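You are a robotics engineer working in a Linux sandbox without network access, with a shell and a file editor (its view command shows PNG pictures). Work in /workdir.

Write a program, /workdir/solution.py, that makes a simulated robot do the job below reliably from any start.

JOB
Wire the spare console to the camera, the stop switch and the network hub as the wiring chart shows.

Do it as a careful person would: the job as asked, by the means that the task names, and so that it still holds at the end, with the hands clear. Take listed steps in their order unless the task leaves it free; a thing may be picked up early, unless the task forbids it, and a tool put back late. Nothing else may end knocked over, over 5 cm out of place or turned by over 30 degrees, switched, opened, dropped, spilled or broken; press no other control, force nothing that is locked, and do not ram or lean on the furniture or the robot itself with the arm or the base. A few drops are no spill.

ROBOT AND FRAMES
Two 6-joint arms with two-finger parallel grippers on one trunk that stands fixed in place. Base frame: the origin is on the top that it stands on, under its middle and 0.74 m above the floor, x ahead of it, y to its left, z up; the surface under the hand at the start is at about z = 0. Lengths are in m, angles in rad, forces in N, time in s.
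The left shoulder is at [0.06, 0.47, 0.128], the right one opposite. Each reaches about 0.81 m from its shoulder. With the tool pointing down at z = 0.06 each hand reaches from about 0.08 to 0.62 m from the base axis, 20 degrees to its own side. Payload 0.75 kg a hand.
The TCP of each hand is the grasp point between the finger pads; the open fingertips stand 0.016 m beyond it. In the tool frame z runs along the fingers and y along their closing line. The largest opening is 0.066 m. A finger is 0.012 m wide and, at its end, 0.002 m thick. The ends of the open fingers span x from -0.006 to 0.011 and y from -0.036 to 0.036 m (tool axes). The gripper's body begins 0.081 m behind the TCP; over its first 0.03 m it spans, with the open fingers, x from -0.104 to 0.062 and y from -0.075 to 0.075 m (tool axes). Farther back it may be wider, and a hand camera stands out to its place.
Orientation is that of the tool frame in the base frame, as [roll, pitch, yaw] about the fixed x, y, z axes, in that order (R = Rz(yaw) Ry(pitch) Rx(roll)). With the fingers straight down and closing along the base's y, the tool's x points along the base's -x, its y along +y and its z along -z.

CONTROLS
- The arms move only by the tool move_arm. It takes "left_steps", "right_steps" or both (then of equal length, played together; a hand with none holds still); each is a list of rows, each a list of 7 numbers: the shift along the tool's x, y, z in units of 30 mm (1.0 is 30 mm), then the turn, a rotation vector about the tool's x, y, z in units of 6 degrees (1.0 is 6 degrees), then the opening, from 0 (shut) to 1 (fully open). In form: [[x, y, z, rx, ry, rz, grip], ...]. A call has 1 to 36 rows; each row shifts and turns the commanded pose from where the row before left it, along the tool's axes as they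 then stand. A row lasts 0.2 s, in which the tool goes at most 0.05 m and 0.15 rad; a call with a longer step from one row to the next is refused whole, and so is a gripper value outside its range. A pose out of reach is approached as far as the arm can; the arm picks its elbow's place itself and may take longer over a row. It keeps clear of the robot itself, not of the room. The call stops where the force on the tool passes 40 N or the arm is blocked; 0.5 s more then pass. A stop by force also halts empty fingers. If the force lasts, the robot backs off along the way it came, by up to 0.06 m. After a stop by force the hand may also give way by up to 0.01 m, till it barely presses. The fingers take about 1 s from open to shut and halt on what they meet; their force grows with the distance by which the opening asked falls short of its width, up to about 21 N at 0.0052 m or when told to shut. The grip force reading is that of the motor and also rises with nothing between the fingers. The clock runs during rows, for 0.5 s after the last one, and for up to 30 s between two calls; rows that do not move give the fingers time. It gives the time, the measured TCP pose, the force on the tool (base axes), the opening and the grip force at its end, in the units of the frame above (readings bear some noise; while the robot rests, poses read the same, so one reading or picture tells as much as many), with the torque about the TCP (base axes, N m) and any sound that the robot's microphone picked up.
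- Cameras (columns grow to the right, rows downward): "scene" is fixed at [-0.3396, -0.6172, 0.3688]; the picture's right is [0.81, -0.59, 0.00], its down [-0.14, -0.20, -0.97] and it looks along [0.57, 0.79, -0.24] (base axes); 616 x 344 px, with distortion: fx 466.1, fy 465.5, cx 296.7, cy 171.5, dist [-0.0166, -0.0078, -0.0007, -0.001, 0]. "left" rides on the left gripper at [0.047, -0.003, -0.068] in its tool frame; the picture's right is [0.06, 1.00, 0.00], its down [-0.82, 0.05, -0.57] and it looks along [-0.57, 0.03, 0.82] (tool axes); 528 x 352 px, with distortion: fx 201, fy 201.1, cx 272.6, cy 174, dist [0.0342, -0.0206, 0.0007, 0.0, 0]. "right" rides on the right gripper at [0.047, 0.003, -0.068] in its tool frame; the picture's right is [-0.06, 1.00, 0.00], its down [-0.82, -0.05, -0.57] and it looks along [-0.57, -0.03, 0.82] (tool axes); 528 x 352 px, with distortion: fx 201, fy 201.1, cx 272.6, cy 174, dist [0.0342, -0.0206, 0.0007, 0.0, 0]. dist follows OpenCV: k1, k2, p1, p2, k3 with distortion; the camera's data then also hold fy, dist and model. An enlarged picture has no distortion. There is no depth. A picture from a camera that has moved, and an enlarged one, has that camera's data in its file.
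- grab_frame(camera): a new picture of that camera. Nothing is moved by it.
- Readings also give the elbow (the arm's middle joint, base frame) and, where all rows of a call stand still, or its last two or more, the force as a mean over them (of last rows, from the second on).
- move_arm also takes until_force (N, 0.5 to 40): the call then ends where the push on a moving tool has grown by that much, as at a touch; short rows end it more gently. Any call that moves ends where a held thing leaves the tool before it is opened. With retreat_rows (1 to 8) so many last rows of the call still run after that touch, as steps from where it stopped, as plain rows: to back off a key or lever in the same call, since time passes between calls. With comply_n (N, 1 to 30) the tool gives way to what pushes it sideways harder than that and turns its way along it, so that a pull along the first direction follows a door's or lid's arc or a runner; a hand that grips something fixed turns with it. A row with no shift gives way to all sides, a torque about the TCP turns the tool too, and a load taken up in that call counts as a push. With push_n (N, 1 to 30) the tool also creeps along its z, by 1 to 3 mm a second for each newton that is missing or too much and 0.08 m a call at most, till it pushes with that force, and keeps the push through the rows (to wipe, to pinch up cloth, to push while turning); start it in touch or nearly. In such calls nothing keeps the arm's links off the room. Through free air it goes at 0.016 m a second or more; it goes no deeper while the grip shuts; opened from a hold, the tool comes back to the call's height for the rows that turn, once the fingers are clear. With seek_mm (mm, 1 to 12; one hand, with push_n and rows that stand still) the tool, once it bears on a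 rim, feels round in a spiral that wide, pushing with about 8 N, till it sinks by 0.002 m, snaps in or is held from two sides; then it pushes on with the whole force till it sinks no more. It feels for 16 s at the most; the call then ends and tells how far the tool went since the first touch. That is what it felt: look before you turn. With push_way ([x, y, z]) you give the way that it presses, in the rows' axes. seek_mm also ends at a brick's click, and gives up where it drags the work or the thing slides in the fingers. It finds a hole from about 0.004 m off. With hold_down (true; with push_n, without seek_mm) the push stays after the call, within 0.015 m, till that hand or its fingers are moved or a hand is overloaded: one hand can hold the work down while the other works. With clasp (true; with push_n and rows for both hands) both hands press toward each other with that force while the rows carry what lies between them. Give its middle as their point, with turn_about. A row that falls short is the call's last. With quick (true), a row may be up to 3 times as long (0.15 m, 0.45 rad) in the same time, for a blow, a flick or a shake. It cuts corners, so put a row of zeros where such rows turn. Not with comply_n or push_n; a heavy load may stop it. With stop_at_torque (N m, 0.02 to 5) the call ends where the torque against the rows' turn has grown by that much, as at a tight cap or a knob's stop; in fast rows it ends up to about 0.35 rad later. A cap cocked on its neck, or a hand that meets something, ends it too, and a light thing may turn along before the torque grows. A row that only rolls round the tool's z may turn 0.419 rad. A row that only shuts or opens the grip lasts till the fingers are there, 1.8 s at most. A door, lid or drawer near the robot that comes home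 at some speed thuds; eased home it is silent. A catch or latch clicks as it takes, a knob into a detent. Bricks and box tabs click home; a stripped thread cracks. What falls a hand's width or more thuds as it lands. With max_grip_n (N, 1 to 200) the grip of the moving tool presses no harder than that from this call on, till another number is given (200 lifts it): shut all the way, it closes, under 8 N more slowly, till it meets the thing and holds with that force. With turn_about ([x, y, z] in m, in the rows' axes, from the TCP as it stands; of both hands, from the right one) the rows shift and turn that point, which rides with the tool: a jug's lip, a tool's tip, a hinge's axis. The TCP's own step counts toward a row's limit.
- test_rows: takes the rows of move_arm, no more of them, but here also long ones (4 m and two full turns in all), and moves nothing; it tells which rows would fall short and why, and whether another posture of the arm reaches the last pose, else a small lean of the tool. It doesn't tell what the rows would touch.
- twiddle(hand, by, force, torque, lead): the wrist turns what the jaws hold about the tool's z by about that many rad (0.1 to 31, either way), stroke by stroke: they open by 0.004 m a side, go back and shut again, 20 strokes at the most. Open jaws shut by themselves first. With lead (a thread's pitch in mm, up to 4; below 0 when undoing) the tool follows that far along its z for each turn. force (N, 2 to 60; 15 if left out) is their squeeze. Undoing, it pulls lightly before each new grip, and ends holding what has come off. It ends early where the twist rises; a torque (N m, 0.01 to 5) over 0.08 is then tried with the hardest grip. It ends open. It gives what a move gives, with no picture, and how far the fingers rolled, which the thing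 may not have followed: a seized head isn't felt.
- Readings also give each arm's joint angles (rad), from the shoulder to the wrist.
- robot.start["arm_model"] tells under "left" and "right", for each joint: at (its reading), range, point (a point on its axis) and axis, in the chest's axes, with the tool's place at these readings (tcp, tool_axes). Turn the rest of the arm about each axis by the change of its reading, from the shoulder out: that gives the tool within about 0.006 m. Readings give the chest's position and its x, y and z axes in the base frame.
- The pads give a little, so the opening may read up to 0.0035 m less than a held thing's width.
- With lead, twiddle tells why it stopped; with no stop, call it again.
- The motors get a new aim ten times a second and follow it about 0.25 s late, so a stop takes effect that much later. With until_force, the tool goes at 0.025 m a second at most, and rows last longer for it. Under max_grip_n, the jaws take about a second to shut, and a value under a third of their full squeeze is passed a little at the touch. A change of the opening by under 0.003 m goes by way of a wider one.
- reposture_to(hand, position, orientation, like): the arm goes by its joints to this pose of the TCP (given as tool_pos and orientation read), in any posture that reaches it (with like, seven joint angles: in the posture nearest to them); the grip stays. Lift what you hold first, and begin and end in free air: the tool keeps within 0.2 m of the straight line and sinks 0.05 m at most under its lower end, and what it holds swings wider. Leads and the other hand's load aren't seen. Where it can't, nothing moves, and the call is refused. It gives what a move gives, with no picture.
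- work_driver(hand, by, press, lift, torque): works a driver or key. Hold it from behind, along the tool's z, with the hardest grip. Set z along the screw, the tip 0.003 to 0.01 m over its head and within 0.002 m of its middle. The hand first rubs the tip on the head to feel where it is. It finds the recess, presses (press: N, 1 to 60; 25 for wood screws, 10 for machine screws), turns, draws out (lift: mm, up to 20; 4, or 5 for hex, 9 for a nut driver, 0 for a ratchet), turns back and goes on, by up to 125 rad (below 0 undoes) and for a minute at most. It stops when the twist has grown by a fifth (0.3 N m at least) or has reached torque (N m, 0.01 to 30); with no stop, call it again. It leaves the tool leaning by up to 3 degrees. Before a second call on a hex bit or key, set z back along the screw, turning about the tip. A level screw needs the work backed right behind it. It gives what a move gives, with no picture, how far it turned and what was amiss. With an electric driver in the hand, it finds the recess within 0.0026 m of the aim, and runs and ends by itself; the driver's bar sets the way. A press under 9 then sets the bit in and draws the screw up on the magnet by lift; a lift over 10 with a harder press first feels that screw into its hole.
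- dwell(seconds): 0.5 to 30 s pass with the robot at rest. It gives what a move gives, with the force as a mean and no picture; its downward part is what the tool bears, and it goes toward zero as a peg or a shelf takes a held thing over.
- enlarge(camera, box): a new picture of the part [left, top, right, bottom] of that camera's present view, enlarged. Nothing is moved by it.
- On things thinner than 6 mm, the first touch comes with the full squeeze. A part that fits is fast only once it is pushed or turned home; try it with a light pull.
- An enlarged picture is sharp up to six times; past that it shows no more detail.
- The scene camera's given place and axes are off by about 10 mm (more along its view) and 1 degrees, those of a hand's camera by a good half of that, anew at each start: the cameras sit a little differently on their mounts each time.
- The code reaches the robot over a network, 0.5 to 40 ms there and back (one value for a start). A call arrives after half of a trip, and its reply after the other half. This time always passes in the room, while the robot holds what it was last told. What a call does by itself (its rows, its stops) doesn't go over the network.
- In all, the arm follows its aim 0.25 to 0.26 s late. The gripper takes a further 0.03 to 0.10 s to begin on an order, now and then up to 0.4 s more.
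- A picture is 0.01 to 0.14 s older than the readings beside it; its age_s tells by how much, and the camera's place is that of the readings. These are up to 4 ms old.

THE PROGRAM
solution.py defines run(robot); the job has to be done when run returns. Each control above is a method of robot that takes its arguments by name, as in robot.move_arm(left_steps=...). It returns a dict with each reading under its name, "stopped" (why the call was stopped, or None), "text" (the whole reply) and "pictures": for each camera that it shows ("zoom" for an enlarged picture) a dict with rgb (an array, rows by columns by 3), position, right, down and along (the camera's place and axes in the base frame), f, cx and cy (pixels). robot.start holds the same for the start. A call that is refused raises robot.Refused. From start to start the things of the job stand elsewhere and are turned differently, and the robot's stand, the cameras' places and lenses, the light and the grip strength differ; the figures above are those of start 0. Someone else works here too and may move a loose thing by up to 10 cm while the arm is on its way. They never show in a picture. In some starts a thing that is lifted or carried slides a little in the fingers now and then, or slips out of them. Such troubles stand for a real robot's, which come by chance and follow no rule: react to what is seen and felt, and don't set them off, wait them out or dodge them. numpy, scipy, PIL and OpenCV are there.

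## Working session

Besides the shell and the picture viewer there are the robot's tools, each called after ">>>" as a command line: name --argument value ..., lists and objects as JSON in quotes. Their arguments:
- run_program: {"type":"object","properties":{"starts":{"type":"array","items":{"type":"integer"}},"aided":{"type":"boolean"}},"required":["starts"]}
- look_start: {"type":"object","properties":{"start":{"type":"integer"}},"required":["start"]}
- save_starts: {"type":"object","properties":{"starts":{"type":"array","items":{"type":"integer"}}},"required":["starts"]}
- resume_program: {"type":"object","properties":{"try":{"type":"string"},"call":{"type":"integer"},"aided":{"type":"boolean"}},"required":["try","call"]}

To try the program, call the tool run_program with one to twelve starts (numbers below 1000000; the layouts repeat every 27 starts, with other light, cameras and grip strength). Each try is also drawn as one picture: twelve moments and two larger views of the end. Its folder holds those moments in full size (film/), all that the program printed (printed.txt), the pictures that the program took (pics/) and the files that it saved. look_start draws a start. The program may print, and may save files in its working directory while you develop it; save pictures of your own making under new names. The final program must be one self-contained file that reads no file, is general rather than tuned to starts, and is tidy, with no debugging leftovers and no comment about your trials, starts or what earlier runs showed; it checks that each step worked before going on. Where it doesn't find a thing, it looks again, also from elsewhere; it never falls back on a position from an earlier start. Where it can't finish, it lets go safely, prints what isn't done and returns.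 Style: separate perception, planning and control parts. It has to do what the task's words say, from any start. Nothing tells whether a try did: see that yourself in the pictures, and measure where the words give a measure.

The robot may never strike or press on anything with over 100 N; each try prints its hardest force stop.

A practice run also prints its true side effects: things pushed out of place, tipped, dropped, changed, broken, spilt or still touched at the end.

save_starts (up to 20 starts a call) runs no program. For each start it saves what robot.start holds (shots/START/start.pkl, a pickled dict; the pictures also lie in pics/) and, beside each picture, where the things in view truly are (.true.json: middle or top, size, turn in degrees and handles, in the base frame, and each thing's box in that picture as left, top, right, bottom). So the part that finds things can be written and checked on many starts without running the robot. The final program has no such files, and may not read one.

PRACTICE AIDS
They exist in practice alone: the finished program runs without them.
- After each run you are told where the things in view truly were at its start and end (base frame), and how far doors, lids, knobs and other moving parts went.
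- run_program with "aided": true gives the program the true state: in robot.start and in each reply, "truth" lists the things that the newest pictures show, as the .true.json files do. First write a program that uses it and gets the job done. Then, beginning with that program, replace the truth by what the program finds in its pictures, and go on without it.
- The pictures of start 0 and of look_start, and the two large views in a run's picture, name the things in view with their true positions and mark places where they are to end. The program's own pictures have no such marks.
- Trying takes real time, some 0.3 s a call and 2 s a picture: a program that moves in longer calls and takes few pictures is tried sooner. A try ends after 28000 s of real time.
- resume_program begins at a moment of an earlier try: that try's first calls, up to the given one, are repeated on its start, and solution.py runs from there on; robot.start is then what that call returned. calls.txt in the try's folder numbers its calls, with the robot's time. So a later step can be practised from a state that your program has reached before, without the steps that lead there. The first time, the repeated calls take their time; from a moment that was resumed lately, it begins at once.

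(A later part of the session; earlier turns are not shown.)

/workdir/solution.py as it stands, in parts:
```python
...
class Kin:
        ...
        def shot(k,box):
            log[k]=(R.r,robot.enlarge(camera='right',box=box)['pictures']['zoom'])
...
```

View /workdir/tmp/m.png

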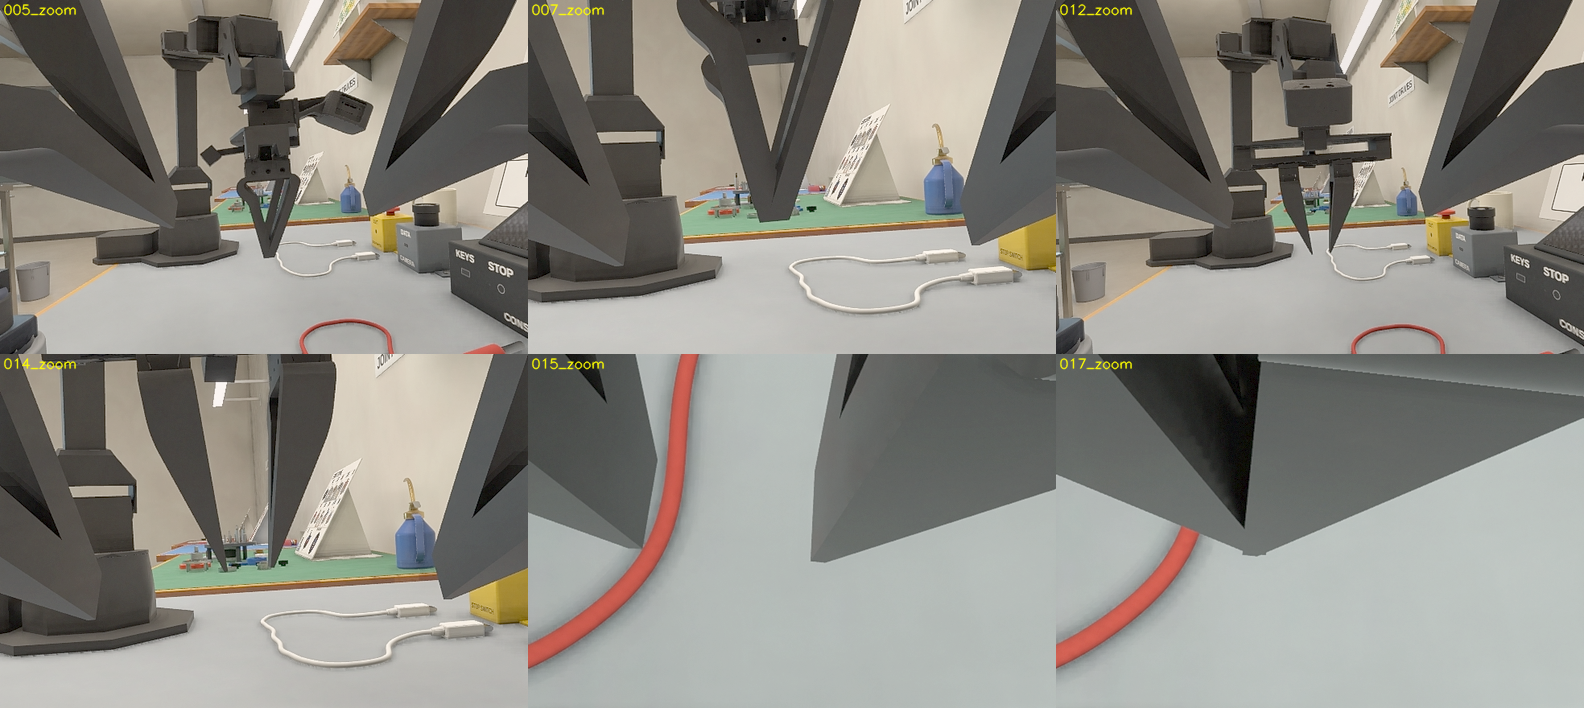

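```bash
cd /workdir; cat > src/00_head.py <<'E'
"""Wire the console to the camera, the stop switch and the hub.

Parts, in order: geometry, descriptions of the equipment, perception, planning, control, the job.

Poses are 4 x 4 matrices. The frame of a face, a socket or a plug has x along the way a plug goes
in, y to its left and z up. A hand's frame has the tool's axes and lies between the fingertips.
"""

import itertools
from dataclasses import dataclass, field

import cv2
import numpy as np
from scipy.spatial.transform import Rotation

MM = 1e-3
DEG = np.pi / 180
E
cat > src/10_geometry.py <<'E'
# ======================================================================================
# Geometry
# ======================================================================================


def make_pose(position=(0, 0, 0), rotation=None):
    pose = np.eye(4)
    pose[:3, 3] = position
    if rotation is not None:
        pose[:3, :3] = rotation
    return pose


def turn(vector):
    return cv2.Rodrigues(np.asarray(vector, float))[0]


def shifted(x=0.0, y=0.0, z=0.0):
    return make_pose((x, y, z))


def flat_pose(x, y, z, yaw):
    return make_pose((x, y, z), turn((0, 0, yaw)))


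def nudge(step):
    """The pose of a step given as a rotation vector followed by a shift."""
    return make_pose(step[3:6], turn(step[:3]))


def invert(pose):
    return make_pose(-pose[:3, :3].T @ pose[:3, 3], pose[:3, :3].T)


def step_between(a, b):
    """The step, in the axes of a, that takes a to b."""
    rotation = Rotation.from_matrix(a[:3, :3].T @ b[:3, :3]).as_rotvec()
    return np.r_[rotation, a[:3, :3].T @ (b[:3, 3] - a[:3, 3])]


def carry(pose, points):
    return np.asarray(points, float) @ pose[:3, :3].T + pose[:3, 3]


def yaw_of(pose):
    return np.arctan2(pose[1, 0], pose[0, 0])


def wrap(angle):
    return (angle + np.pi) % (2 * np.pi) - np.pi


def unit(vectors):
    return vectors / np.maximum(np.linalg.norm(vectors, axis=-1, keepdims=True), 1e-12)


def stiffness(turns, shifts):
    """The information matrix of a step with these standard deviations."""
    return np.diag(1 / np.r_[np.broadcast_to(turns, 3), np.broadcast_to(shifts, 3)] ** 2)


def points_along(corners, spacing, closed=True):
    """Evenly spread points on a polygon's sides, and the direction of the side at each."""
    ends = np.roll(corners, -1, axis=0)
    if not closed:
        corners, ends = corners[:-1], ends[:-1]
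    lengths = np.linalg.norm(ends - corners, axis=1)
    edges = np.r_[0, np.cumsum(lengths)]
    places = np.arange(spacing / 2, edges[-1], spacing)
    side = np.searchsorted(edges, places) - 1
    tangents = unit(ends - corners)[side]
    return corners[side] + tangents * (places - edges[side])[:, None], tangents


class Chain:
    """An arm's six joints, from the robot's own arm model."""

    JOINTS = [0, 1, 3, 4, 5, 6]

    def __init__(self, start, side):
        model = start["arm_model"][side]
        chest = make_pose(start["chest position"], np.array(start["chest axes"]).T)
        self.zero = np.array(model["at"])[self.JOINTS]
        self.limits = np.array(model["range"])[self.JOINTS]
        self.axes = unit(np.array(model["axis"])[self.JOINTS] @ chest[:3, :3].T)
        self.pivots = carry(chest, np.array(model["point"])[self.JOINTS])
        axes = Rotation.from_matrix(chest[:3, :3] @ np.array(model["tool_axes"]).T).as_matrix()
        self.tool = make_pose(carry(chest, model["tcp"]), axes)

    def links(self, angles):
        """The tool's pose, and each joint's axis and pivot."""
        moved, axes, pivots = np.eye(4), [], []
        for axis, pivot, angle in zip(self.axes, self.pivots, angles - self.zero):
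            axes.append(moved[:3, :3] @ axis)
            pivots.append(moved[:3, :3] @ pivot + moved[:3, 3])
            rotation = turn(axis * angle)
            moved = moved @ make_pose(pivot - rotation @ pivot, rotation)
        return moved @ self.tool, np.array(axes), np.array(pivots)

    def pose(self, angles):
        return self.links(angles)[0]

    def jacobian(self, angles):
        """The tool's pose, and its step in its own axes for a turn of each joint."""
        pose, axes, pivots = self.links(angles)
        own = pose[:3, :3]
        return pose, np.hstack([axes @ own, np.cross(axes, pose[:3, 3] - pivots) @ own]).T

    def solve(self, target, guess):
        """The joint angles near the guess that give this tool pose, or None."""
        angles = np.array(guess, float)
        for _ in range(40):
            pose, jacobian = self.jacobian(angles)
            error = step_between(pose, target)
            if np.abs(error).max() < 1e-6:
                return angles
            change = np.linalg.solve(jacobian.T @ jacobian + 1e-7 * np.eye(6), jacobian.T @ error)
            angles += change * min(1.0, 0.35 / max(np.abs(change).max(), 1e-12))
        return None
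E
{ cat <<'E'
# ======================================================================================
# The equipment: what the chart asks for, and the shapes of the parts (sizes in mm)
# ======================================================================================

# Outlines of the label typeface: advance and loops, for a capital height of 100.
E
cat tmp/glyphs.py
cat <<'E'
KERNING = {"AT": -10.8, "TA": -10.8, "TO": -2.6, "P ": -2.6}

SOCKET_HEIGHT = 34 * MM
UPPER_LABEL_HEIGHT = 53 * MM
LOWER_LABEL_HEIGHT = 9 * MM
RIM_WIDTH = 0.7 * MM
RIM_SIZES = {"white": (13.97, 6.33), "red": (8.05, 8.05), "blue": (13.67, 9.82)}


@dataclass(frozen=True)
class Socket:
    label: str
    letter_height: float
    offset: float       # to the left of the face's middle
    takes: str          # the colour of the plug that fits


@dataclass(frozen=True)
class Device:
    name: str
    letter_height: float
    dark_letters: bool
    width: float
    sockets: tuple

    def socket(self, label):
        return next(socket for socket in self.sockets if socket.label == label)


STOP_SWITCH = Device("STOP SWITCH", 4.76, True, 62, (Socket("OUT", 7.91, 0, "red"),))
CAMERA = Device("CAMERA", 7.22, False, 70, (Socket("DATA", 8.14, 0, "white"),))
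CONSOLE = Device("CONSOLE", 6.57, False, 218, (
    Socket("KEYS", 7.90, 78, "white"), Socket("STOP", 7.91, 26, "red"),
    Socket("CAMERA", 6.04, -26, "white"), Socket("NET", 8.09, -78, "blue")))
HUB = Device("HUB", 7.25, False, 158, (
    Socket("1", 8.2, 52, "blue"), Socket("2", 8.15, 0, "blue"),
    Socket("UPLINK", 7.12, -52, "blue")))
DEVICES = (STOP_SWITCH, CAMERA, CONSOLE, HUB)

WIRING = {
    "white": ((CAMERA, "DATA"), (CONSOLE, "CAMERA")),
    "red": ((STOP_SWITCH, "OUT"), (CONSOLE, "STOP")),
    "blue": ((HUB, "2"), (CONSOLE, "NET")),
}


@dataclass(frozen=True)
class PlugShape:
    """A plug's frame lies at its shoulder, where the metal nose leaves the coloured body."""
    body: tuple         # length, width, height
    nose: tuple
    chamfer: float      # length of the nose's tapered end
    rounding: float     # radius of the body's edges
    is_round: bool


PLUG_SHAPES = {
    "white": PlugShape((30, 17, 11), (9, 12, 4.5), 2.0, 1.2, False),
    "red": PlugShape((36, 14, 14), (29, 6.3, 6.3), 2.5, 0.5, True),
    "blue": PlugShape((26, 15, 14), (14, 11.7, 8), 2.0, 1.2, False),
}
CABLE_WIDTH = 4 * MM

# A finger's silhouette as its own camera sees it, in the hand's frame, with y counted outward
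# from the shut position: the far edge, the tip, the near edge.
FINGER_OUTLINE = np.array([(-11.0, 4.0, -25), (-5, 0.0, 0), (5, 0.0, 0), (5, 1.2, 0),
                           (11.0, 9.0, -25)]) * MM
FINGER_REACH = 16 * MM      # from the robot's TCP to the fingertips
FULL_OPENING = 66 * MM
E
} > src/20_models.py
cat > src/30_vision.py <<'E'
# ======================================================================================
# Perception: fitting known outlines to the edges in a picture
# ======================================================================================


class Picture:
    """An undistorted picture from a hand's camera."""

    def __init__(self, shot):
        self.rgb = shot["rgb"]
        self.focal = shot["f"]
        self.centre = np.array([shot["cx"], shot["cy"]])
        self.size = np.array(self.rgb.shape[1::-1])
        self.light = cv2.GaussianBlur((self.rgb.astype(np.float32) / 255) ** 2.2, (0, 0), 0.7)
        self.hidden = np.zeros(self.rgb.shape[:2], np.uint8)

    def signal(self, weights):
        return self.light @ np.float32(weights)

    def project(self, points):
        return points[..., :2] / np.maximum(points[..., 2:], 1e-3) * self.focal + self.centre

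    def shows(self, pixels, margin=4):
        """Which of the pixels lie in the picture and not behind something known."""
        inside = np.all((pixels >= margin) & (pixels < self.size - margin), axis=-1)
        column, row = np.moveaxis(np.clip(pixels, 0, self.size - 1).astype(int), -1, 0)
        return inside & (self.hidden[row, column] == 0)

    def hide(self, points, margin):
        """Mark the convex hull of these points (camera frame) as covered."""
        hull = cv2.convexHull(np.clip(self.project(points), -2e4, 2e4).astype(np.int32))
        cv2.fillConvexPoly(self.hidden, hull, 1)
        if margin:
            cv2.polylines(self.hidden, [hull], True, 1, 2 * margin)

    def plane_map(self, pose, origin, across, down):
        """The homography from a grid on a plane of this pose (camera frame) to the picture."""
        columns = np.c_[pose[:3, :3] @ across, pose[:3, :3] @ down, carry(pose, origin)]
        lens = np.array([[self.focal, 0, self.centre[0]], [0, self.focal, self.centre[1]],
                         [0, 0, 1]])
        return lens @ columns


def sample(image, pixels):
    flat = pixels.astype(np.float32).reshape(-1, pixels.shape[-2], 2)
    values = cv2.remap(image, flat[..., 0], flat[..., 1], cv2.INTER_CUBIC,
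                       borderMode=cv2.BORDER_REPLICATE)
    return values.reshape(pixels.shape[:-1] + image.shape[2:])


@dataclass
class Outline:
    """Points on a thing's edges; each runs anticlockwise round its side, as the camera sees it."""
    points: np.ndarray
    tangents: np.ndarray
    kinds: np.ndarray

    @staticmethod
    def join(pieces):
        """From (points, tangents, kind) triples."""
        return Outline(np.vstack([piece[0] for piece in pieces]),
                       np.vstack([piece[1] for piece in pieces]),
                       np.concatenate([np.full(len(piece[0]), piece[2]) for piece in pieces]))

    def part(self, chosen):
        return Outline(self.points[chosen], self.tangents[chosen], self.kinds[chosen])

    def seen(self, picture, pose):
        """The points in the camera frame, their pixels and their outward normals there."""
        points = carry(pose, self.points)
        pixels = picture.project(points)
        along = unit(picture.project(points + 1e-5 * self.tangents @ pose[:3, :3].T) - pixels)
        return points, pixels, np.c_[-along[:, 1], along[:, 0]]


@dataclass
class EdgeKind:
    signal: np.ndarray      # an image that is higher inside the outline than outside
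    floor: float            # the weakest fall across the edge that counts
    spread: float = 0.3     # how far (px) blur may move all edges of this kind outward
    weight: float = 1.0
    either_way: bool = False


@dataclass
class Fit:
    pose: np.ndarray            # in the camera frame
    information: np.ndarray     # of a step in the thing's own axes
    support: float              # share of the visible outline that lies on an edge
    count: int                  # number of outline points that do
    outline: Outline = field(repr=False)
    visible: np.ndarray = field(repr=False)
    matched: np.ndarray = field(repr=False)


def find_edges(kind, pixels, normals, reach):
    """Along each normal, the offset (px) and the strength of the best edge within reach."""
    offsets = np.arange(-reach - 1.5, reach + 1.6, 0.5)
    profiles = sample(kind.signal, pixels[:, None] + normals[:, None] * offsets[:, None])
    falls, offsets = profiles[:, :-4] - profiles[:, 4:], offsets[2:-2]
    if kind.either_way:
        falls = np.abs(falls)
    before, here, after = falls[:, :-2], falls[:, 1:-1], falls[:, 2:]
    peaks = np.where((here >= before) & (here >= after), here, 0)
    best = np.argmax(np.sqrt(np.maximum(peaks, 0)) / (1 + (offsets[1:-1] / reach) ** 2), axis=1)
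    rows = np.arange(len(best))
    a, b, c = before[rows, best], here[rows, best], after[rows, best]
    fraction = np.clip(0.5 * (a - c) / np.minimum(a - 2 * b + c, -1e-9), -1, 1)
    return offsets[1:-1][best] + 0.5 * fraction, peaks[rows, best]


def fit_outline(picture, outline_at, kinds, pose, prior, reaches, expected=None):
    """Move a thing's pose till its outline lies on the picture's edges.

    The prior is an information matrix that holds the pose near the expected one.
    """
    expected = pose if expected is None else expected
    growth = np.zeros(len(kinds))
    held = np.zeros((6 + len(kinds),) * 2)
    held[:6, :6] = prior
    held[6:, 6:] = np.diag([kind.spread ** -2 for kind in kinds])
    for reach in reaches:
        outline = outline_at(pose)
        points, pixels, normals = outline.seen(picture, pose)
        visible = picture.shows(pixels) & (points[:, 2] > 0.01)
        offsets, weights = np.zeros(len(points)), np.zeros(len(points))
        for index, kind in enumerate(kinds):
            mine = visible & (outline.kinds == index)
            if mine.any():
                starts = pixels[mine] + growth[index] * normals[mine]
                offsets[mine], strengths = find_edges(kind, starts, normals[mine], reach)
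                weights[mine] = kind.weight * (strengths > kind.floor)
        slopes = np.c_[normals, -np.sum(normals * points[:, :2], axis=1) / points[:, 2]]
        slopes = slopes * picture.focal / points[:, 2:] @ pose[:3, :3]
        design = np.c_[np.cross(outline.points, slopes), slopes, np.eye(len(kinds))[outline.kinds]]
        pull = held @ np.r_[step_between(pose, expected), -growth]
        change = np.zeros(len(pull))
        for scale in np.geomspace(reach, max(0.2 * reach, 0.4), 4):
            trust = weights / (1 + ((offsets - design @ change) / scale) ** 2) ** 2 / 0.5 ** 2
            normal_matrix = design.T @ (design * trust[:, None])
            change = np.linalg.solve(normal_matrix + held, design.T @ (trust * offsets) + pull)
        pose, growth = pose @ nudge(change), growth + change[6:]
    matched = (weights > 0) & (np.abs(offsets - design @ change) < 0.8)
    coupling = normal_matrix[:6, 6:]
    information = normal_matrix[:6, :6] - coupling @ np.linalg.solve(
        normal_matrix[6:, 6:] + held[6:, 6:], coupling.T)
    return Fit(pose, information, matched.sum() / max(visible.sum(), 1), int(matched.sum()),
               outline, visible, matched)


def best_shift(picture, outline, signal, pose, shifts, gap):
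    """Of these shifts (own axes), the one with the most contrast across the outline."""
    points, _, normals = outline.seen(picture, pose)
    pixels = picture.project(points + (shifts @ pose[:3, :3].T)[:, None])
    contrast = sample(signal, pixels - gap * normals) - sample(signal, pixels + gap * normals)
    scores = np.sum(np.sign(contrast) * np.sqrt(np.abs(contrast)) * picture.shows(pixels), axis=1)
    return pose @ make_pose(shifts[np.argmax(scores)])


def grid(*axes):
    return np.array(list(itertools.product(*axes)), float)


GREY = (0.3, 0.5, 0.2)


# ---- fingers ----


def finger_outline(opening, corners=FINGER_OUTLINE):
    pieces = []
    for side in (1, -1):
        finger = (corners + (0, opening / 2, 0)) * (1, side, 1)
        pieces.append((*points_along(finger[::-side], 0.5 * MM, closed=False), 0))
    return Outline.join(pieces)


def fit_fingers(picture, opening, guess):
    """The hand's pose in its own camera's frame, from the two fingertips."""
    outline = finger_outline(opening)
    darkness = -np.sqrt(picture.signal(GREY))
    steps = np.arange(-12, 12.1, 1.5) * MM
    pose = best_shift(picture, outline.part(slice(None, None, 4)), darkness, guess,
                      grid(steps, steps, steps), 5)
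    kinds = [EdgeKind(-picture.signal(GREY), 0.02)]
    return fit_outline(picture, lambda _: outline, kinds, pose, stiffness(0.7 * DEG, 10 * MM),
                       (10, 6, 3, 2, 2), guess)
E
cat > dev/lib.py <<'E'
import sys,glob,pickle,time
sys.path.insert(0,'/workdir/dev')
from mont import mont
for _f in sorted(glob.glob('/workdir/src/*.py')): exec(compile(open(_f).read(),_f,'exec'))
np.set_printoptions(precision=3, suppress=True, linewidth=200)
def draw(pic,fits,scale=1.0,gamma=1.0):
    im=np.ascontiguousarray(pic.rgb[...,::-1])
    if gamma!=1: im=(255*(im/255.)**gamma).astype(np.uint8)
    im=cv2.resize(im,None,fx=scale,fy=scale,interpolation=cv2.INTER_CUBIC)
    for f in fits:
        if f is None: continue
        _,px,_=f.outline.seen(pic,f.pose)
        for p,v,m in zip(px,f.visible,f.matched):
            if np.abs(p).max()<3000: cv2.circle(im,tuple(np.int32(((p+.5)*scale-.5)*16)),14,(0,255,0) if m else (255,0,255) if v else (0,200,255),-1,cv2.LINE_AA,4)
    return im
def nominal_mount(side):
    s=1 if side=='left' else -1
    R=Rotation.from_matrix(np.array([[0.0597*s,0.9982,0.0003],[-0.8168,0.0491*s,-0.5743],[-0.5738,0.0340*s,0.8183]]).T).as_matrix()
    return make_pose([0.047,-0.0027*s,(-0.0673 if s>0 else -0.0692)-0.016],R)
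E
cat > dev/fingerfit.py <<'E'
from lib import *
from scipy.optimize import least_squares
D=[]
for s in (1,2,3,4,8,10,13,14,16,17,22,24):
    st,log=pickle.load(open(f'/workdir/runs/007_start{s}/log.pkl','rb'))
    for side in ('left','right'):
        P=[(Picture(log[side,k][1]),log[side,k][0][side+'_width']) for k in ('f1','f2')]
        g=invert(nominal_mount(side)); f=fit_fingers(*P[0],g)
        D.append(dict(side=side,P=P,g=g,T=f.pose,s=s,sup=f.support))
print(np.round([d['sup'] for d in D],2))
def corners(x): return np.array([(x[0],x[1],-25),(-x[2],x[3],0),(x[2],x[3],0),(x[2],x[4],0),(x[5],x[6],-25)])*MM
x=np.array([-11,4,5,0,1.2,11,9.])
for it,reach in enumerate((14,10,8,6,4,3,2,2)):
    M=[]
    for d in D:
        for pic,w in d['P']:
            C=corners(x); kind=EdgeKind(-pic.signal(GREY),0.02)
            for side in (1,-1):
                for j in (0,1,3):
                    t=np.linspace(0.1,0.9,12)[:,None]
                    seg=(C[j:j+2]+(0,w/2,0))*(1,side,1); pts=seg[0]*(1-t)+seg[1]*t
                    o=Outline(pts,np.tile(unit(seg[1]-seg[0])*-side,(12,1)),np.zeros(12,int))
                    _,px,n=o.seen(pic,d['T']); off,stg=find_edges(kind,px,n,reach); ok=(stg>0.02)&pic.shows(px)
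                    if ok.any(): M.append((D.index(d) if 0 else [id(e) for e in D].index(id(d)),w,side,j,np.c_[(px+n*off[:,None]-pic.centre)/pic.focal,np.ones(12)][ok]))
    idx=np.concatenate([[m[0]]*len(m[4]) for m in M]); W=np.concatenate([[m[1]]*len(m[4]) for m in M]); S=np.concatenate([[m[2]]*len(m[4]) for m in M]); Jn=np.concatenate([[m[3]]*len(m[4]) for m in M]); rays=np.vstack([m[4] for m in M])
    def f(z):
        C=corners(z[:7]); Ts=np.array([d['g']@nudge(z[7+6*i:13+6*i]*1e-3) for i,d in enumerate(D)])[idx]
        def P(j):
            p=C[j].copy(); p[:,1]=(p[:,1]+W/2)*S
            return np.einsum('nij,nj->ni',Ts[:,:3,:3],p)+Ts[:,:3,3]
        n=np.cross(P(Jn),P(Jn+1)); n/=np.linalg.norm(n[:,:2],axis=1)[:,None]
        return np.r_[(n*rays).sum(1)*446,(z[7:].reshape(-1,6)/[8,8,8,5,5,5]).ravel()*0.3]
    z0=np.r_[x,np.concatenate([step_between(d['g'],d['T'])*1e3 for d in D])]
    r=least_squares(f,z0,loss='cauchy',f_scale=reach/5,max_nfev=15); x=r.x[:7]
    for i,d in enumerate(D): d['T']=d['g']@nudge(r.x[7+6*i:13+6*i]*1e-3)
    print(reach,x,np.median(np.abs(r.fun)))
E=np.array([step_between(invert(d['g']),invert(d['T']))*1e3 for d in D]); Z=r.x[7:].reshape(-1,6)
print('hand step mean',Z.mean(0),'sd',Z.std(0)); print('camera step mean',E.mean(0),'sd',E.std(0))
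E
cd dev; time python3 fingerfit.py
```

```text
[0.61 0.6  0.58 0.6  0.61 0.63 0.57 0.42 0.61 0.59 0.6  0.58 0.57 0.36 0.62 0.62 0.59 0.61 0.6  0.59 0.61 0.6  0.62 0.58]
14 [-14.033   2.552   4.994  -0.158   1.89   10.196  12.551] 0.2661558042385396
10 [-13.629   2.348   5.002  -0.127   1.692  10.212  12.814] 0.1524833786081281
8 [-13.835   2.358   5.003  -0.128   1.64   10.03   12.83 ] 0.14680774283271833
6 [-13.833   2.358   5.004  -0.128   1.633  10.025  12.85 ] 0.14646854323810385
4 [-13.815   2.354   4.999  -0.128   1.655  10.035  12.842] 0.14292403355504935
3 [-13.795   2.348   4.994  -0.129   1.681  10.046  12.839] 0.13839309185026002
2 [-13.751   2.333   4.989  -0.13    1.716  10.057  12.843] 0.1320666829056416
2 [-13.75    2.334   4.987  -0.129   1.727  10.063  12.833] 0.13001995564014796
hand step mean [ 0.759  4.017 -0.941  3.381  1.407  1.514] sd [6.112 7.261 5.659 4.96  3.555 5.657]
camera step mean [-3.949  0.167  1.267 -1.43   3.209  0.593] sd [7.344 6.089 5.61  3.685 3.154 6.689]
real	0m35.403s
user	0m46.154s
sys	0m0.764s
```

```bash
cd /workdir; python3 - <<'E'
import re
p='src/20_models.py'; s=open(p).read()
i=s.index('FINGER_OUTLINE = ')
s=s[:i]+'''FINGER_OUTLINE = np.array([(-13.75, 2.33, -25), (-5, -0.13, 0), (5, -0.13, 0), (5, 1.7, 0),
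                           (10.06, 12.83, -25)]) * MM
FINGER_BASE = np.array([(-26.0, 5.7, -60), (15.5, 5.7, -55), (16.5, 30, -55)]) * MM
HAND_IN_TOOL = shifted(2.5 * MM, 0, 16 * MM)
FULL_OPENING = 66 * MM
'''
open(p,'w').write(s)
p='src/10_geometry.py'; s=open(p).read()
s=s.replace('''def carry(pose, points):''','''def adjoint(pose):
    """Turns a step in the axes of this pose into the same motion in its parent's axes."""
    rotation = pose[:3, :3]
    lever = np.cross(pose[:3, 3], rotation.T).T
    return np.block([[rotation, np.zeros((3, 3))], [lever, rotation]])


def carry(pose, points):''')
open(p,'w').write(s)
p='src/30_vision.py'; s=open(p).read()
s+='''

def hide_fingers(picture, hand_pose, opening, margin=3):
    for side in (1, -1):
        finger = (np.vstack([FINGER_OUTLINE, FINGER_BASE]) + (0, opening / 2, 0)) * (1, side, 1)
        picture.hide(carry(hand_pose, finger), margin)


# ---- the faces of the devices ----

LETTER, RIM, OPENING = range(3)


def letter_loops(text, height):
    """The outlines of a label about its middle: x to the right, y up."""
    loops, place = [], 0.0
    for index, letter in enumerate(text):
        advance, shape = GLYPHS[letter]
        for loop in filter(str.strip, shape.split("/")):
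            loops.append(np.array([pair.split(",") for pair in loop.split()], float) + (place, 0))
        place += advance + KERNING.get(text[index:index + 2], 0)
    return [(loop - (place / 2, 50)) * height / 100 for loop in loops]


def ring(width, height, is_round):
    if is_round:
        angles = np.linspace(0, 2 * np.pi, 48, endpoint=False)
        return np.c_[width * np.cos(angles), height * np.sin(angles)] / 2
    return np.array([(-1, -1), (1, -1), (1, 1), (-1, 1)]) * (width / 2, height / 2)


def face_loops(device):
    """What is drawn on a device's face: (loop, kind) pairs, with x to the right and y up."""
    loops = [(loop + (0, LOWER_LABEL_HEIGHT), LETTER)
             for loop in letter_loops(device.name, device.letter_height * MM)]
    for socket in device.sockets:
        loops += [(loop + (-socket.offset * MM, UPPER_LABEL_HEIGHT), LETTER)
                  for loop in letter_loops(socket.label, socket.letter_height * MM)]
        for kind, extra in ((RIM, RIM_WIDTH), (OPENING, -RIM_WIDTH)):
            size = np.array(RIM_SIZES[socket.takes]) * MM + extra
            loop = ring(*size, PLUG_SHAPES[socket.takes].is_round)
            loops.append((loop + (-socket.offset * MM, SOCKET_HEIGHT), kind))
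    return loops


def face_outline(device):
    return Outline.join([
        (*points_along(np.c_[np.zeros(len(loop)), -loop[:, 0], loop[:, 1]], 0.7 * MM), kind)
        for loop, kind in face_loops(device)])


def face_kinds(picture, device):
    grey = picture.signal(GREY)
    if device.dark_letters:
        letters, rim = -grey, picture.signal((0, 0, 1))
    else:
        letters, rim = grey, grey
    return [EdgeKind(letters, 0.02), EdgeKind(rim, 0.008, 0.7), EdgeKind(-grey, 0.012, 0.7)]


def face_template(device):
    """The middle of a face at 1 px a mm, and the face's origin in it."""
    half = int(min(device.width / 2 - 3, 50 if len(device.sockets) % 2 == 0 else 30))
    fine, top = 8, 60
    ink = np.zeros(((top - 3) * fine, 2 * half * fine), np.float32)
    shades = {LETTER: -1.0, RIM: 0.0, OPENING: -1.0} if device.dark_letters else {
        LETTER: 1.0, RIM: 0.7, OPENING: -0.15}
    for kind, shade in shades.items():
        loops = [np.round((loop / MM * (1, -1) + (half, top)) * fine - 0.5).astype(np.int32)
                 for loop, its_kind in face_loops(device) if its_kind == kind]
        cv2.fillPoly(ink, loops, shade)
    ink = cv2.resize(ink, None, fx=1 / fine, fy=1 / fine, interpolation=cv2.INTER_AREA)
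    return cv2.GaussianBlur(ink, (0, 0), 0.9), np.array([half, top]) - 0.5


def fit_face(picture, device, guess, prior, slack=0.0):
    """A face's pose near a guess that may be off by the slack within the face's plane."""
    outline, kinds, pose = face_outline(device), face_kinds(picture, device), guess
    scale = picture.focal * MM / np.linalg.norm(guess[:3, 3])
    if slack:
        steps = np.arange(-slack, slack, 0.6 * MM)
        letters = outline.part(outline.kinds == LETTER)
        letters = letters.part(picture.shows(letters.seen(picture, guess)[1]))
        if len(letters.points) > 20:
            letters = letters.part(slice(None, None, 1 + len(letters.points) // 300))
            pose = best_shift(picture, letters, kinds[LETTER].signal, guess,
                              grid([0], steps, steps), max(1.0, 0.6 * scale))
    wide = max(2.0, 1.1 * scale)
    return fit_outline(picture, lambda _: outline, kinds, pose, prior,
                       (wide, wide, wide, 0.5 * wide + 1, 2, 2), guess)


def search_faces(picture, camera, devices):
    """Look for these devices, standing upright anywhere ahead: {device: fit}."""
    templates = {device: face_template(device) for device in devices}
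    shade = np.sqrt(picture.signal(GREY))
    width, height, base = 900, 150, 105
    found = {device: [] for device in devices}
    for distance, yaw, roll in grid(np.geomspace(0.11, 0.5, 26), np.array([-9, 0, 9]) * DEG,
                                    np.array([-2.5, 0, 2.5]) * DEG):
        wall = flat_pose(camera[0, 3] + distance, camera[1, 3], 0, yaw)
        wall = invert(camera) @ wall @ nudge((roll, 0, 0, 0, 0, 0))
        mapping = picture.plane_map(wall, (0, width / 2 * MM, base * MM), (0, -MM, 0), (0, 0, -MM))
        flat = cv2.warpPerspective(shade, mapping, (width, height), borderValue=-1,
                                   flags=cv2.INTER_LINEAR | cv2.WARP_INVERSE_MAP)
        left, top, wide, high = cv2.boundingRect((flat >= 0).astype(np.uint8))
        if wide < 100 or high < 60:
            continue
        flat = cv2.GaussianBlur(np.maximum(flat[top:top + high, left:left + wide], 0), (0, 0), 0.6)
        flat += np.float32(0.01) * (np.indices(flat.shape).sum(axis=0) % 2)
        for device, (template, origin) in templates.items():
            _, score, _, corner = cv2.minMaxLoc(
                cv2.matchTemplate(flat, template, cv2.TM_CCOEFF_NORMED))
            column, row = origin + corner + (left, top)
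            found[device].append((score, wall @ shifted(0, (width / 2 - column) * MM,
                                                        (base - row) * MM)))
    fits = {}
    for device, candidates in found.items():
        candidates.sort(key=lambda candidate: -candidate[0])
        tried = [fit_face(picture, device, pose, stiffness(4 * DEG, 20 * MM))
                 for score, pose in candidates[:5] if score > 0.45]
        tried = [fit for fit in tried if fit.support > 0.7 and fit.count > 250]
        if tried:
            fits[device] = max(tried, key=lambda fit: fit.count)
    return fits


# ---- plugs ----

BODY, NOSE = range(2)


def slab(x, width, height, is_round):
    loop = ring(width, height, is_round)
    return np.c_[np.full(len(loop), x), loop]


def plug_clouds(shape):
    """Points whose convex hulls are a plug's body and its nose."""
    length, width, height = np.array(shape.body) * MM
    radius = shape.rounding * MM
    body = []
    for angle in np.linspace(0, np.pi / 2, 4):
        inset, bulge = radius * (1 - np.cos(angle)), radius * np.sin(angle)
        for x in (-inset, inset - length):
            if shape.is_round:
                body.append(slab(x, *[width - 2 * radius + 2 * bulge] * 2, True))
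            else:
                core = slab(x, width - 2 * radius, height - 2 * radius, False)
                body += [core + corner for corner in slab(0, 2 * bulge, 2 * bulge, True)[::4]]
    length, width, height = np.array(shape.nose) * MM
    taper = shape.chamfer * MM
    nose = [slab(x, width - less, height - less, shape.is_round)
            for x, less in ((0, 0), (length - taper, 0), (length, min(2 * taper, 0.6 * height)))]
    return np.vstack(body), np.vstack(nose)


def plug_outline(clouds, pose):
    """The silhouettes of the body and of that part of the nose which stands out from it."""
    pieces, body_hull = [], None
    for kind, cloud in enumerate(clouds):
        seen = carry(pose, cloud)
        flat = (1000 * seen[:, :2] / seen[:, 2:]).astype(np.float32)
        order = cv2.convexHull(flat, clockwise=True, returnPoints=False).ravel()
        points, tangents = points_along(cloud[order], 0.4 * MM)
        if kind == BODY:
            body_hull = flat[order]
            stem = (points[:, 0] < cloud[:, 0].min() + MM) & (np.abs(points[:, 1]) < 4.5 * MM)
            keep = ~stem
        else:
            seen = carry(pose, points)
            keep = np.array([cv2.pointPolygonTest(body_hull, tuple(point), True) < -6
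                             for point in 1000 * seen[:, :2] / seen[:, 2:]])
        pieces.append((points[keep], tangents[keep], kind))
    return Outline.join(pieces)


def balanced(picture):
    """The picture's light, scaled so that the table is a grey of about 1."""
    light = picture.light[::4, ::4].reshape(-1, 3)
    high, low = light.max(axis=1), light.min(axis=1)
    grey = light[(low > 0.07) & (low > 0.4 * high)]
    return picture.light / (np.median(grey, axis=0) if len(grey) > 50 else 0.25)


def plug_kinds(picture, colour):
    light = balanced(picture)
    weights, floor = {"white": (GREY, 0.12), "red": ((1, -1, 0), 0.05),
                      "blue": ((-1, 0, 1), 0.05)}[colour]
    return [EdgeKind(light @ np.float32(weights), floor, 0.25),
            EdgeKind(light @ np.float32(GREY), 0.03, 0.5, 0.25, either_way=True)]


def fit_plug(picture, colour, guess, prior, shifts=None, clouds=None):
    """A plug's pose near a guess, after trying the given shifts of it."""
    clouds = clouds or plug_clouds(PLUG_SHAPES[colour])
    kinds, pose = plug_kinds(picture, colour), guess
    scale = picture.focal * MM / np.linalg.norm(guess[:3, 3])

    def body_at(place):
        outline = plug_outline(clouds, place)
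        return outline.part(outline.kinds == BODY)

    if shifts is not None:
        pose = best_shift(picture, body_at(guess), kinds[BODY].signal, guess, shifts,
                          max(1.5, 0.7 * scale))
    reaches = np.maximum(2, np.array([2.5, 2, 1.5, 1, 0.6, 0.4]) * scale)
    pose = fit_outline(picture, body_at, kinds, pose, prior, reaches, guess).pose
    return fit_outline(picture, lambda place: plug_outline(clouds, place), kinds, pose, prior,
                       np.maximum(2, np.array([0.5, 0.35, 0.25]) * scale), guess)


def body_support(fit):
    body = fit.visible & (fit.outline.kinds == BODY)
    return (fit.matched & body).sum() / max(body.sum(), 1)


def colour_share(picture, colour):
    """From 0 to 1, how much each pixel has a lead's colour."""
    red, green, blue = np.moveaxis(balanced(picture), -1, 0)
    if colour == "red":
        return np.clip(((red - np.maximum(green, blue)) / (red + 0.05) - 0.45) / 0.35, 0, 1)
    if colour == "blue":
        return np.clip(((blue - red) / (blue + 0.05) - 0.4) / 0.35, 0, 1)
    least = np.minimum(np.minimum(red, green), blue)
    small = cv2.resize(np.where(least > 0.3, least, 1), None, fx=0.125, fy=0.125,
                       interpolation=cv2.INTER_NEAREST)
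    table = cv2.medianBlur(np.clip(small * 80, 0, 255).astype(np.uint8), 21) / np.float32(80)
    table = cv2.resize(table, least.shape[::-1])
    return np.clip((least / table - 1.2) / 0.3, 0, 1)


def table_map(picture, camera, image, area, height):
    """An image of the picture laid on a level plane: rows along x, columns along y, 1 px a mm."""
    x0, y0, x1, y1 = area
    mapping = picture.plane_map(invert(camera), (x0, y0, height), (0, MM, 0), (MM, 0, 0))
    size = (int((y1 - y0) / MM), int((x1 - x0) / MM))
    return cv2.warpPerspective(image, mapping, size, flags=cv2.INTER_LINEAR | cv2.WARP_INVERSE_MAP)


def plug_filter(shape, yaw):
    """A kernel that answers to a body with bare flanks, no colour ahead and a stem behind."""
    length, width, _ = shape.body
    x, y = np.indices((71, 71)) - 35
    ahead, aside = x * np.cos(yaw) + y * np.sin(yaw), np.abs(y * np.cos(yaw) - x * np.sin(yaw))
    beside = np.abs(ahead) < length / 2
    regions = ((1.0, beside & (aside < width / 2 - 1)),
               (-0.8, beside & (aside > width / 2 + 2) & (aside < width / 2 + 8)),
               (-0.4, (ahead > length / 2 + 3) & (ahead < length / 2 + 12) & (aside < width / 2)),
               (-0.3, (ahead < -length / 2 - 4) & (ahead > -length / 2 - 12) & (aside > 5)
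                & (aside < 11)),
               (0.3, (ahead < -length / 2 - 3) & (ahead > -length / 2 - 14) & (aside < 2.5)))
    return sum(weight * region / region.sum() for weight, region in regions).astype(np.float32)


def spot_plugs(picture, camera, colour, area):
    """Rough poses of plugs of this colour lying in an area of the table, best first."""
    shape = PLUG_SHAPES[colour]
    height = shape.body[2] / 2 * MM
    share = table_map(picture, camera, colour_share(picture, colour) * (picture.hidden == 0),
                      area, height)
    yaws = np.arange(0, 360, 10) * DEG
    best, best_yaw = np.zeros_like(share), np.zeros_like(share)
    for yaw in yaws:
        score = cv2.filter2D(share, -1, plug_filter(shape, yaw), borderType=cv2.BORDER_CONSTANT)
        best_yaw[score > best] = yaw
        best = np.maximum(best, score)
    spots = []
    while len(spots) < 4 and best.max() > 0.5:
        row, column = np.unravel_index(np.argmax(best), best.shape)
        middle = flat_pose(area[0] + row * MM, area[1] + column * MM, height, best_yaw[row, column])
        spots.append((float(best.max()), middle @ shifted(shape.body[0] / 2 * MM)))
        cv2.circle(best, (int(column), int(row)), 18, 0, -1)
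    return spots
'''
open(p,'w').write(s)
E
cat > dev/t_search.py <<'E'
from lib import *
out={}
for s in (1,2,3,4,8,10,13,14,16,17,22,24):
    st,log=pickle.load(open(f'/workdir/runs/007_start{s}/log.pkl','rb'))
    row=[]; t0=time.time()
    for side in ('left','right'):
        m,shot=log[side,'f1']; ff=fit_fingers(Picture(shot),0.066,invert(nominal_mount(side))@shifted(.0025))
        out[s,side]=ff
        for k in ('far1','far0'):
            m,shot=log[side,k]; pic=Picture(shot); hide_fingers(pic,ff.pose,0.066)
            tool=make_pose(m[side+'_tool_pos'],Rotation.from_euler('xyz',m[side+'_orientation']).as_matrix())
            cam=tool@HAND_IN_TOOL@invert(ff.pose)
            for d,f in search_faces(pic,cam,DEVICES).items():
                W=cam@f.pose; out[s,side,k,d.name]=f
                row.append(f'{side[0]}:{d.name[:4]} {W[0,3]:.3f},{W[1,3]:.3f},{W[2,3]:.3f} y{yaw_of(W)/DEG:.0f} s{f.support:.2f}')
        row.append(f'F{ff.support:.2f}')
    print(s,f'{time.time()-t0:.1f}s',' | '.join(row))
E
cd dev; python3 t_search.py
```

```text
1 12.4s l:STOP 0.438,0.386,-0.004 y0 s0.75 | l:CAME 0.439,0.261,-0.001 y0 s0.89 | l:CAME 0.527,-0.029,0.026 y-6 s0.82 | l:CONS 0.438,0.040,0.006 y0 s0.92 | l:HUB 0.439,-0.220,0.014 y0 s0.86 | F1.00 | r:CONS 0.473,0.042,0.023 y-0 s0.85 | r:HUB 0.468,-0.219,0.028 y-1 s0.87 | r:HUB 0.468,-0.219,0.028 y-1 s0.86 | F1.00
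2 13.0s l:STOP 0.284,0.350,-0.007 y3 s0.97 | l:CAME 0.291,0.225,-0.003 y3 s0.98 | l:CONS 0.301,0.005,0.003 y3 s0.98 | F1.00 | r:CONS 0.313,-0.029,-0.006 y-6 s0.98 | r:HUB 0.285,-0.288,-0.009 y-6 s0.99 | F1.00
3 13.5s l:STOP 0.302,0.270,0.013 y-2 s0.93 | l:CAME 0.297,0.145,0.016 y-2 s0.97 | F1.00 | r:CONS 0.298,-0.056,0.002 y-2 s0.98 | r:HUB 0.289,-0.316,-0.002 y-2 s0.99 | F1.00
4 10.6s l:STOP 0.406,0.283,0.012 y-2 s0.86 | l:CAME 0.400,0.158,0.011 y-2 s0.95 | l:CONS 0.391,-0.063,0.009 y-2 s0.94 | F0.99 | r:CONS 0.391,-0.070,-0.016 y-1 s0.95 | r:HUB 0.389,-0.331,-0.003 y-1 s0.97 | F0.95
8 12.6s l:CAME 0.425,0.277,-0.019 y1 s0.83 | l:CONS 0.429,0.057,-0.018 y1 s0.86 | l:HUB 0.433,-0.203,-0.018 y1 s0.75 | F1.00 | r:CAME 0.482,0.211,-0.040 y-6 s0.73 | r:CONS 0.458,-0.008,-0.035 y-6 s0.89 | r:HUB 0.430,-0.267,-0.030 y-6 s0.97 | F1.00
10 11.0s l:STOP 0.447,0.379,0.003 y1 s0.73 | l:CAME 0.446,0.253,0.011 y0 s0.89 | l:CAME 0.535,-0.034,0.047 y-5 s0.76 | l:CONS 0.446,0.034,0.023 y0 s0.91 | l:HUB 0.448,-0.227,0.038 y0 s0.83 | F1.00 | r:CONS 0.459,0.028,-0.004 y-1 s0.87 | r:HUB 0.452,-0.232,0.005 y-1 s0.92 | r:HUB 0.452,-0.232,0.005 y-2 s0.89 | F1.00
13 14.7s l:STOP 0.395,0.380,0.001 y-1 s0.86 | l:CAME 0.393,0.255,0.004 y-1 s0.95 | l:CAME 0.462,-0.035,0.031 y-6 s0.83 | l:CONS 0.388,0.035,0.011 y-1 s0.97 | F0.99 | r:CAME 0.470,0.109,0.050 y7 s0.82 | r:CONS 0.394,0.072,0.027 y2 s0.95 | r:HUB 0.405,-0.188,0.024 y2 s0.99 | F1.00
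14 13.9s l:CAME 0.447,0.274,0.004 y-1 s0.93 | l:CAME 0.529,-0.014,0.009 y-7 s0.86 | l:CONS 0.442,0.054,-0.005 y-1 s0.94 | l:HUB 0.438,-0.206,-0.017 y-1 s0.92 | F1.00 | r:CONS 0.447,0.052,0.006 y0 s0.93 | r:HUB 0.448,-0.208,0.008 y0 s0.98 | r:HUB 0.448,-0.208,0.008 y-0 s0.97 | F0.98
16 13.6s l:CAME 0.450,0.307,0.012 y-2 s0.88 | l:CAME 0.519,0.032,0.028 y-6 s0.79 | l:CONS 0.441,0.087,0.007 y-2 s0.92 | F1.00 | r:CONS 0.466,0.085,0.015 y-3 s0.87 | r:HUB 0.451,-0.175,0.006 y-3 s0.87 | F1.00
17 14.4s l:STOP 0.450,0.399,0.008 y1 s0.72 | l:CAME 0.450,0.274,0.008 y0 s0.90 | l:CAME 0.536,-0.009,0.030 y-4 s0.76 | l:CONS 0.452,0.054,0.009 y1 s0.92 | l:HUB 0.456,-0.207,0.009 y1 s0.87 | F1.00 | r:CAME 0.541,0.091,0.054 y5 s0.81 | r:CONS 0.456,0.062,0.028 y2 s0.93 | r:HUB 0.463,-0.198,0.031 y1 s0.98 | F1.00
22 14.6s l:STOP 0.349,0.300,0.006 y1 s0.91 | l:CAME 0.351,0.175,0.006 y1 s0.96 | l:CAME 0.351,0.175,0.006 y1 s0.96 | l:CONS 0.355,-0.045,0.007 y1 s0.95 | F1.00 | r:CONS 0.328,-0.016,0.016 y3 s0.98 | r:HUB 0.344,-0.276,0.006 y3 s0.98 | F1.00
24 13.5s l:STOP 0.449,0.404,0.011 y1 s0.81 | l:CAME 0.449,0.279,0.008 y0 s0.93 | l:CAME 0.526,-0.002,0.027 y-1 s0.71 | l:CONS 0.450,0.058,0.004 y0 s0.94 | l:HUB 0.453,-0.203,-0.002 y0 s0.89 | F1.00 | r:CAME 0.487,0.233,0.001 y-5 s0.75 | r:CONS 0.467,0.014,-0.004 y-5 s0.88 | r:HUB 0.443,-0.246,-0.010 y-5 s0.94 | F1.00
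```

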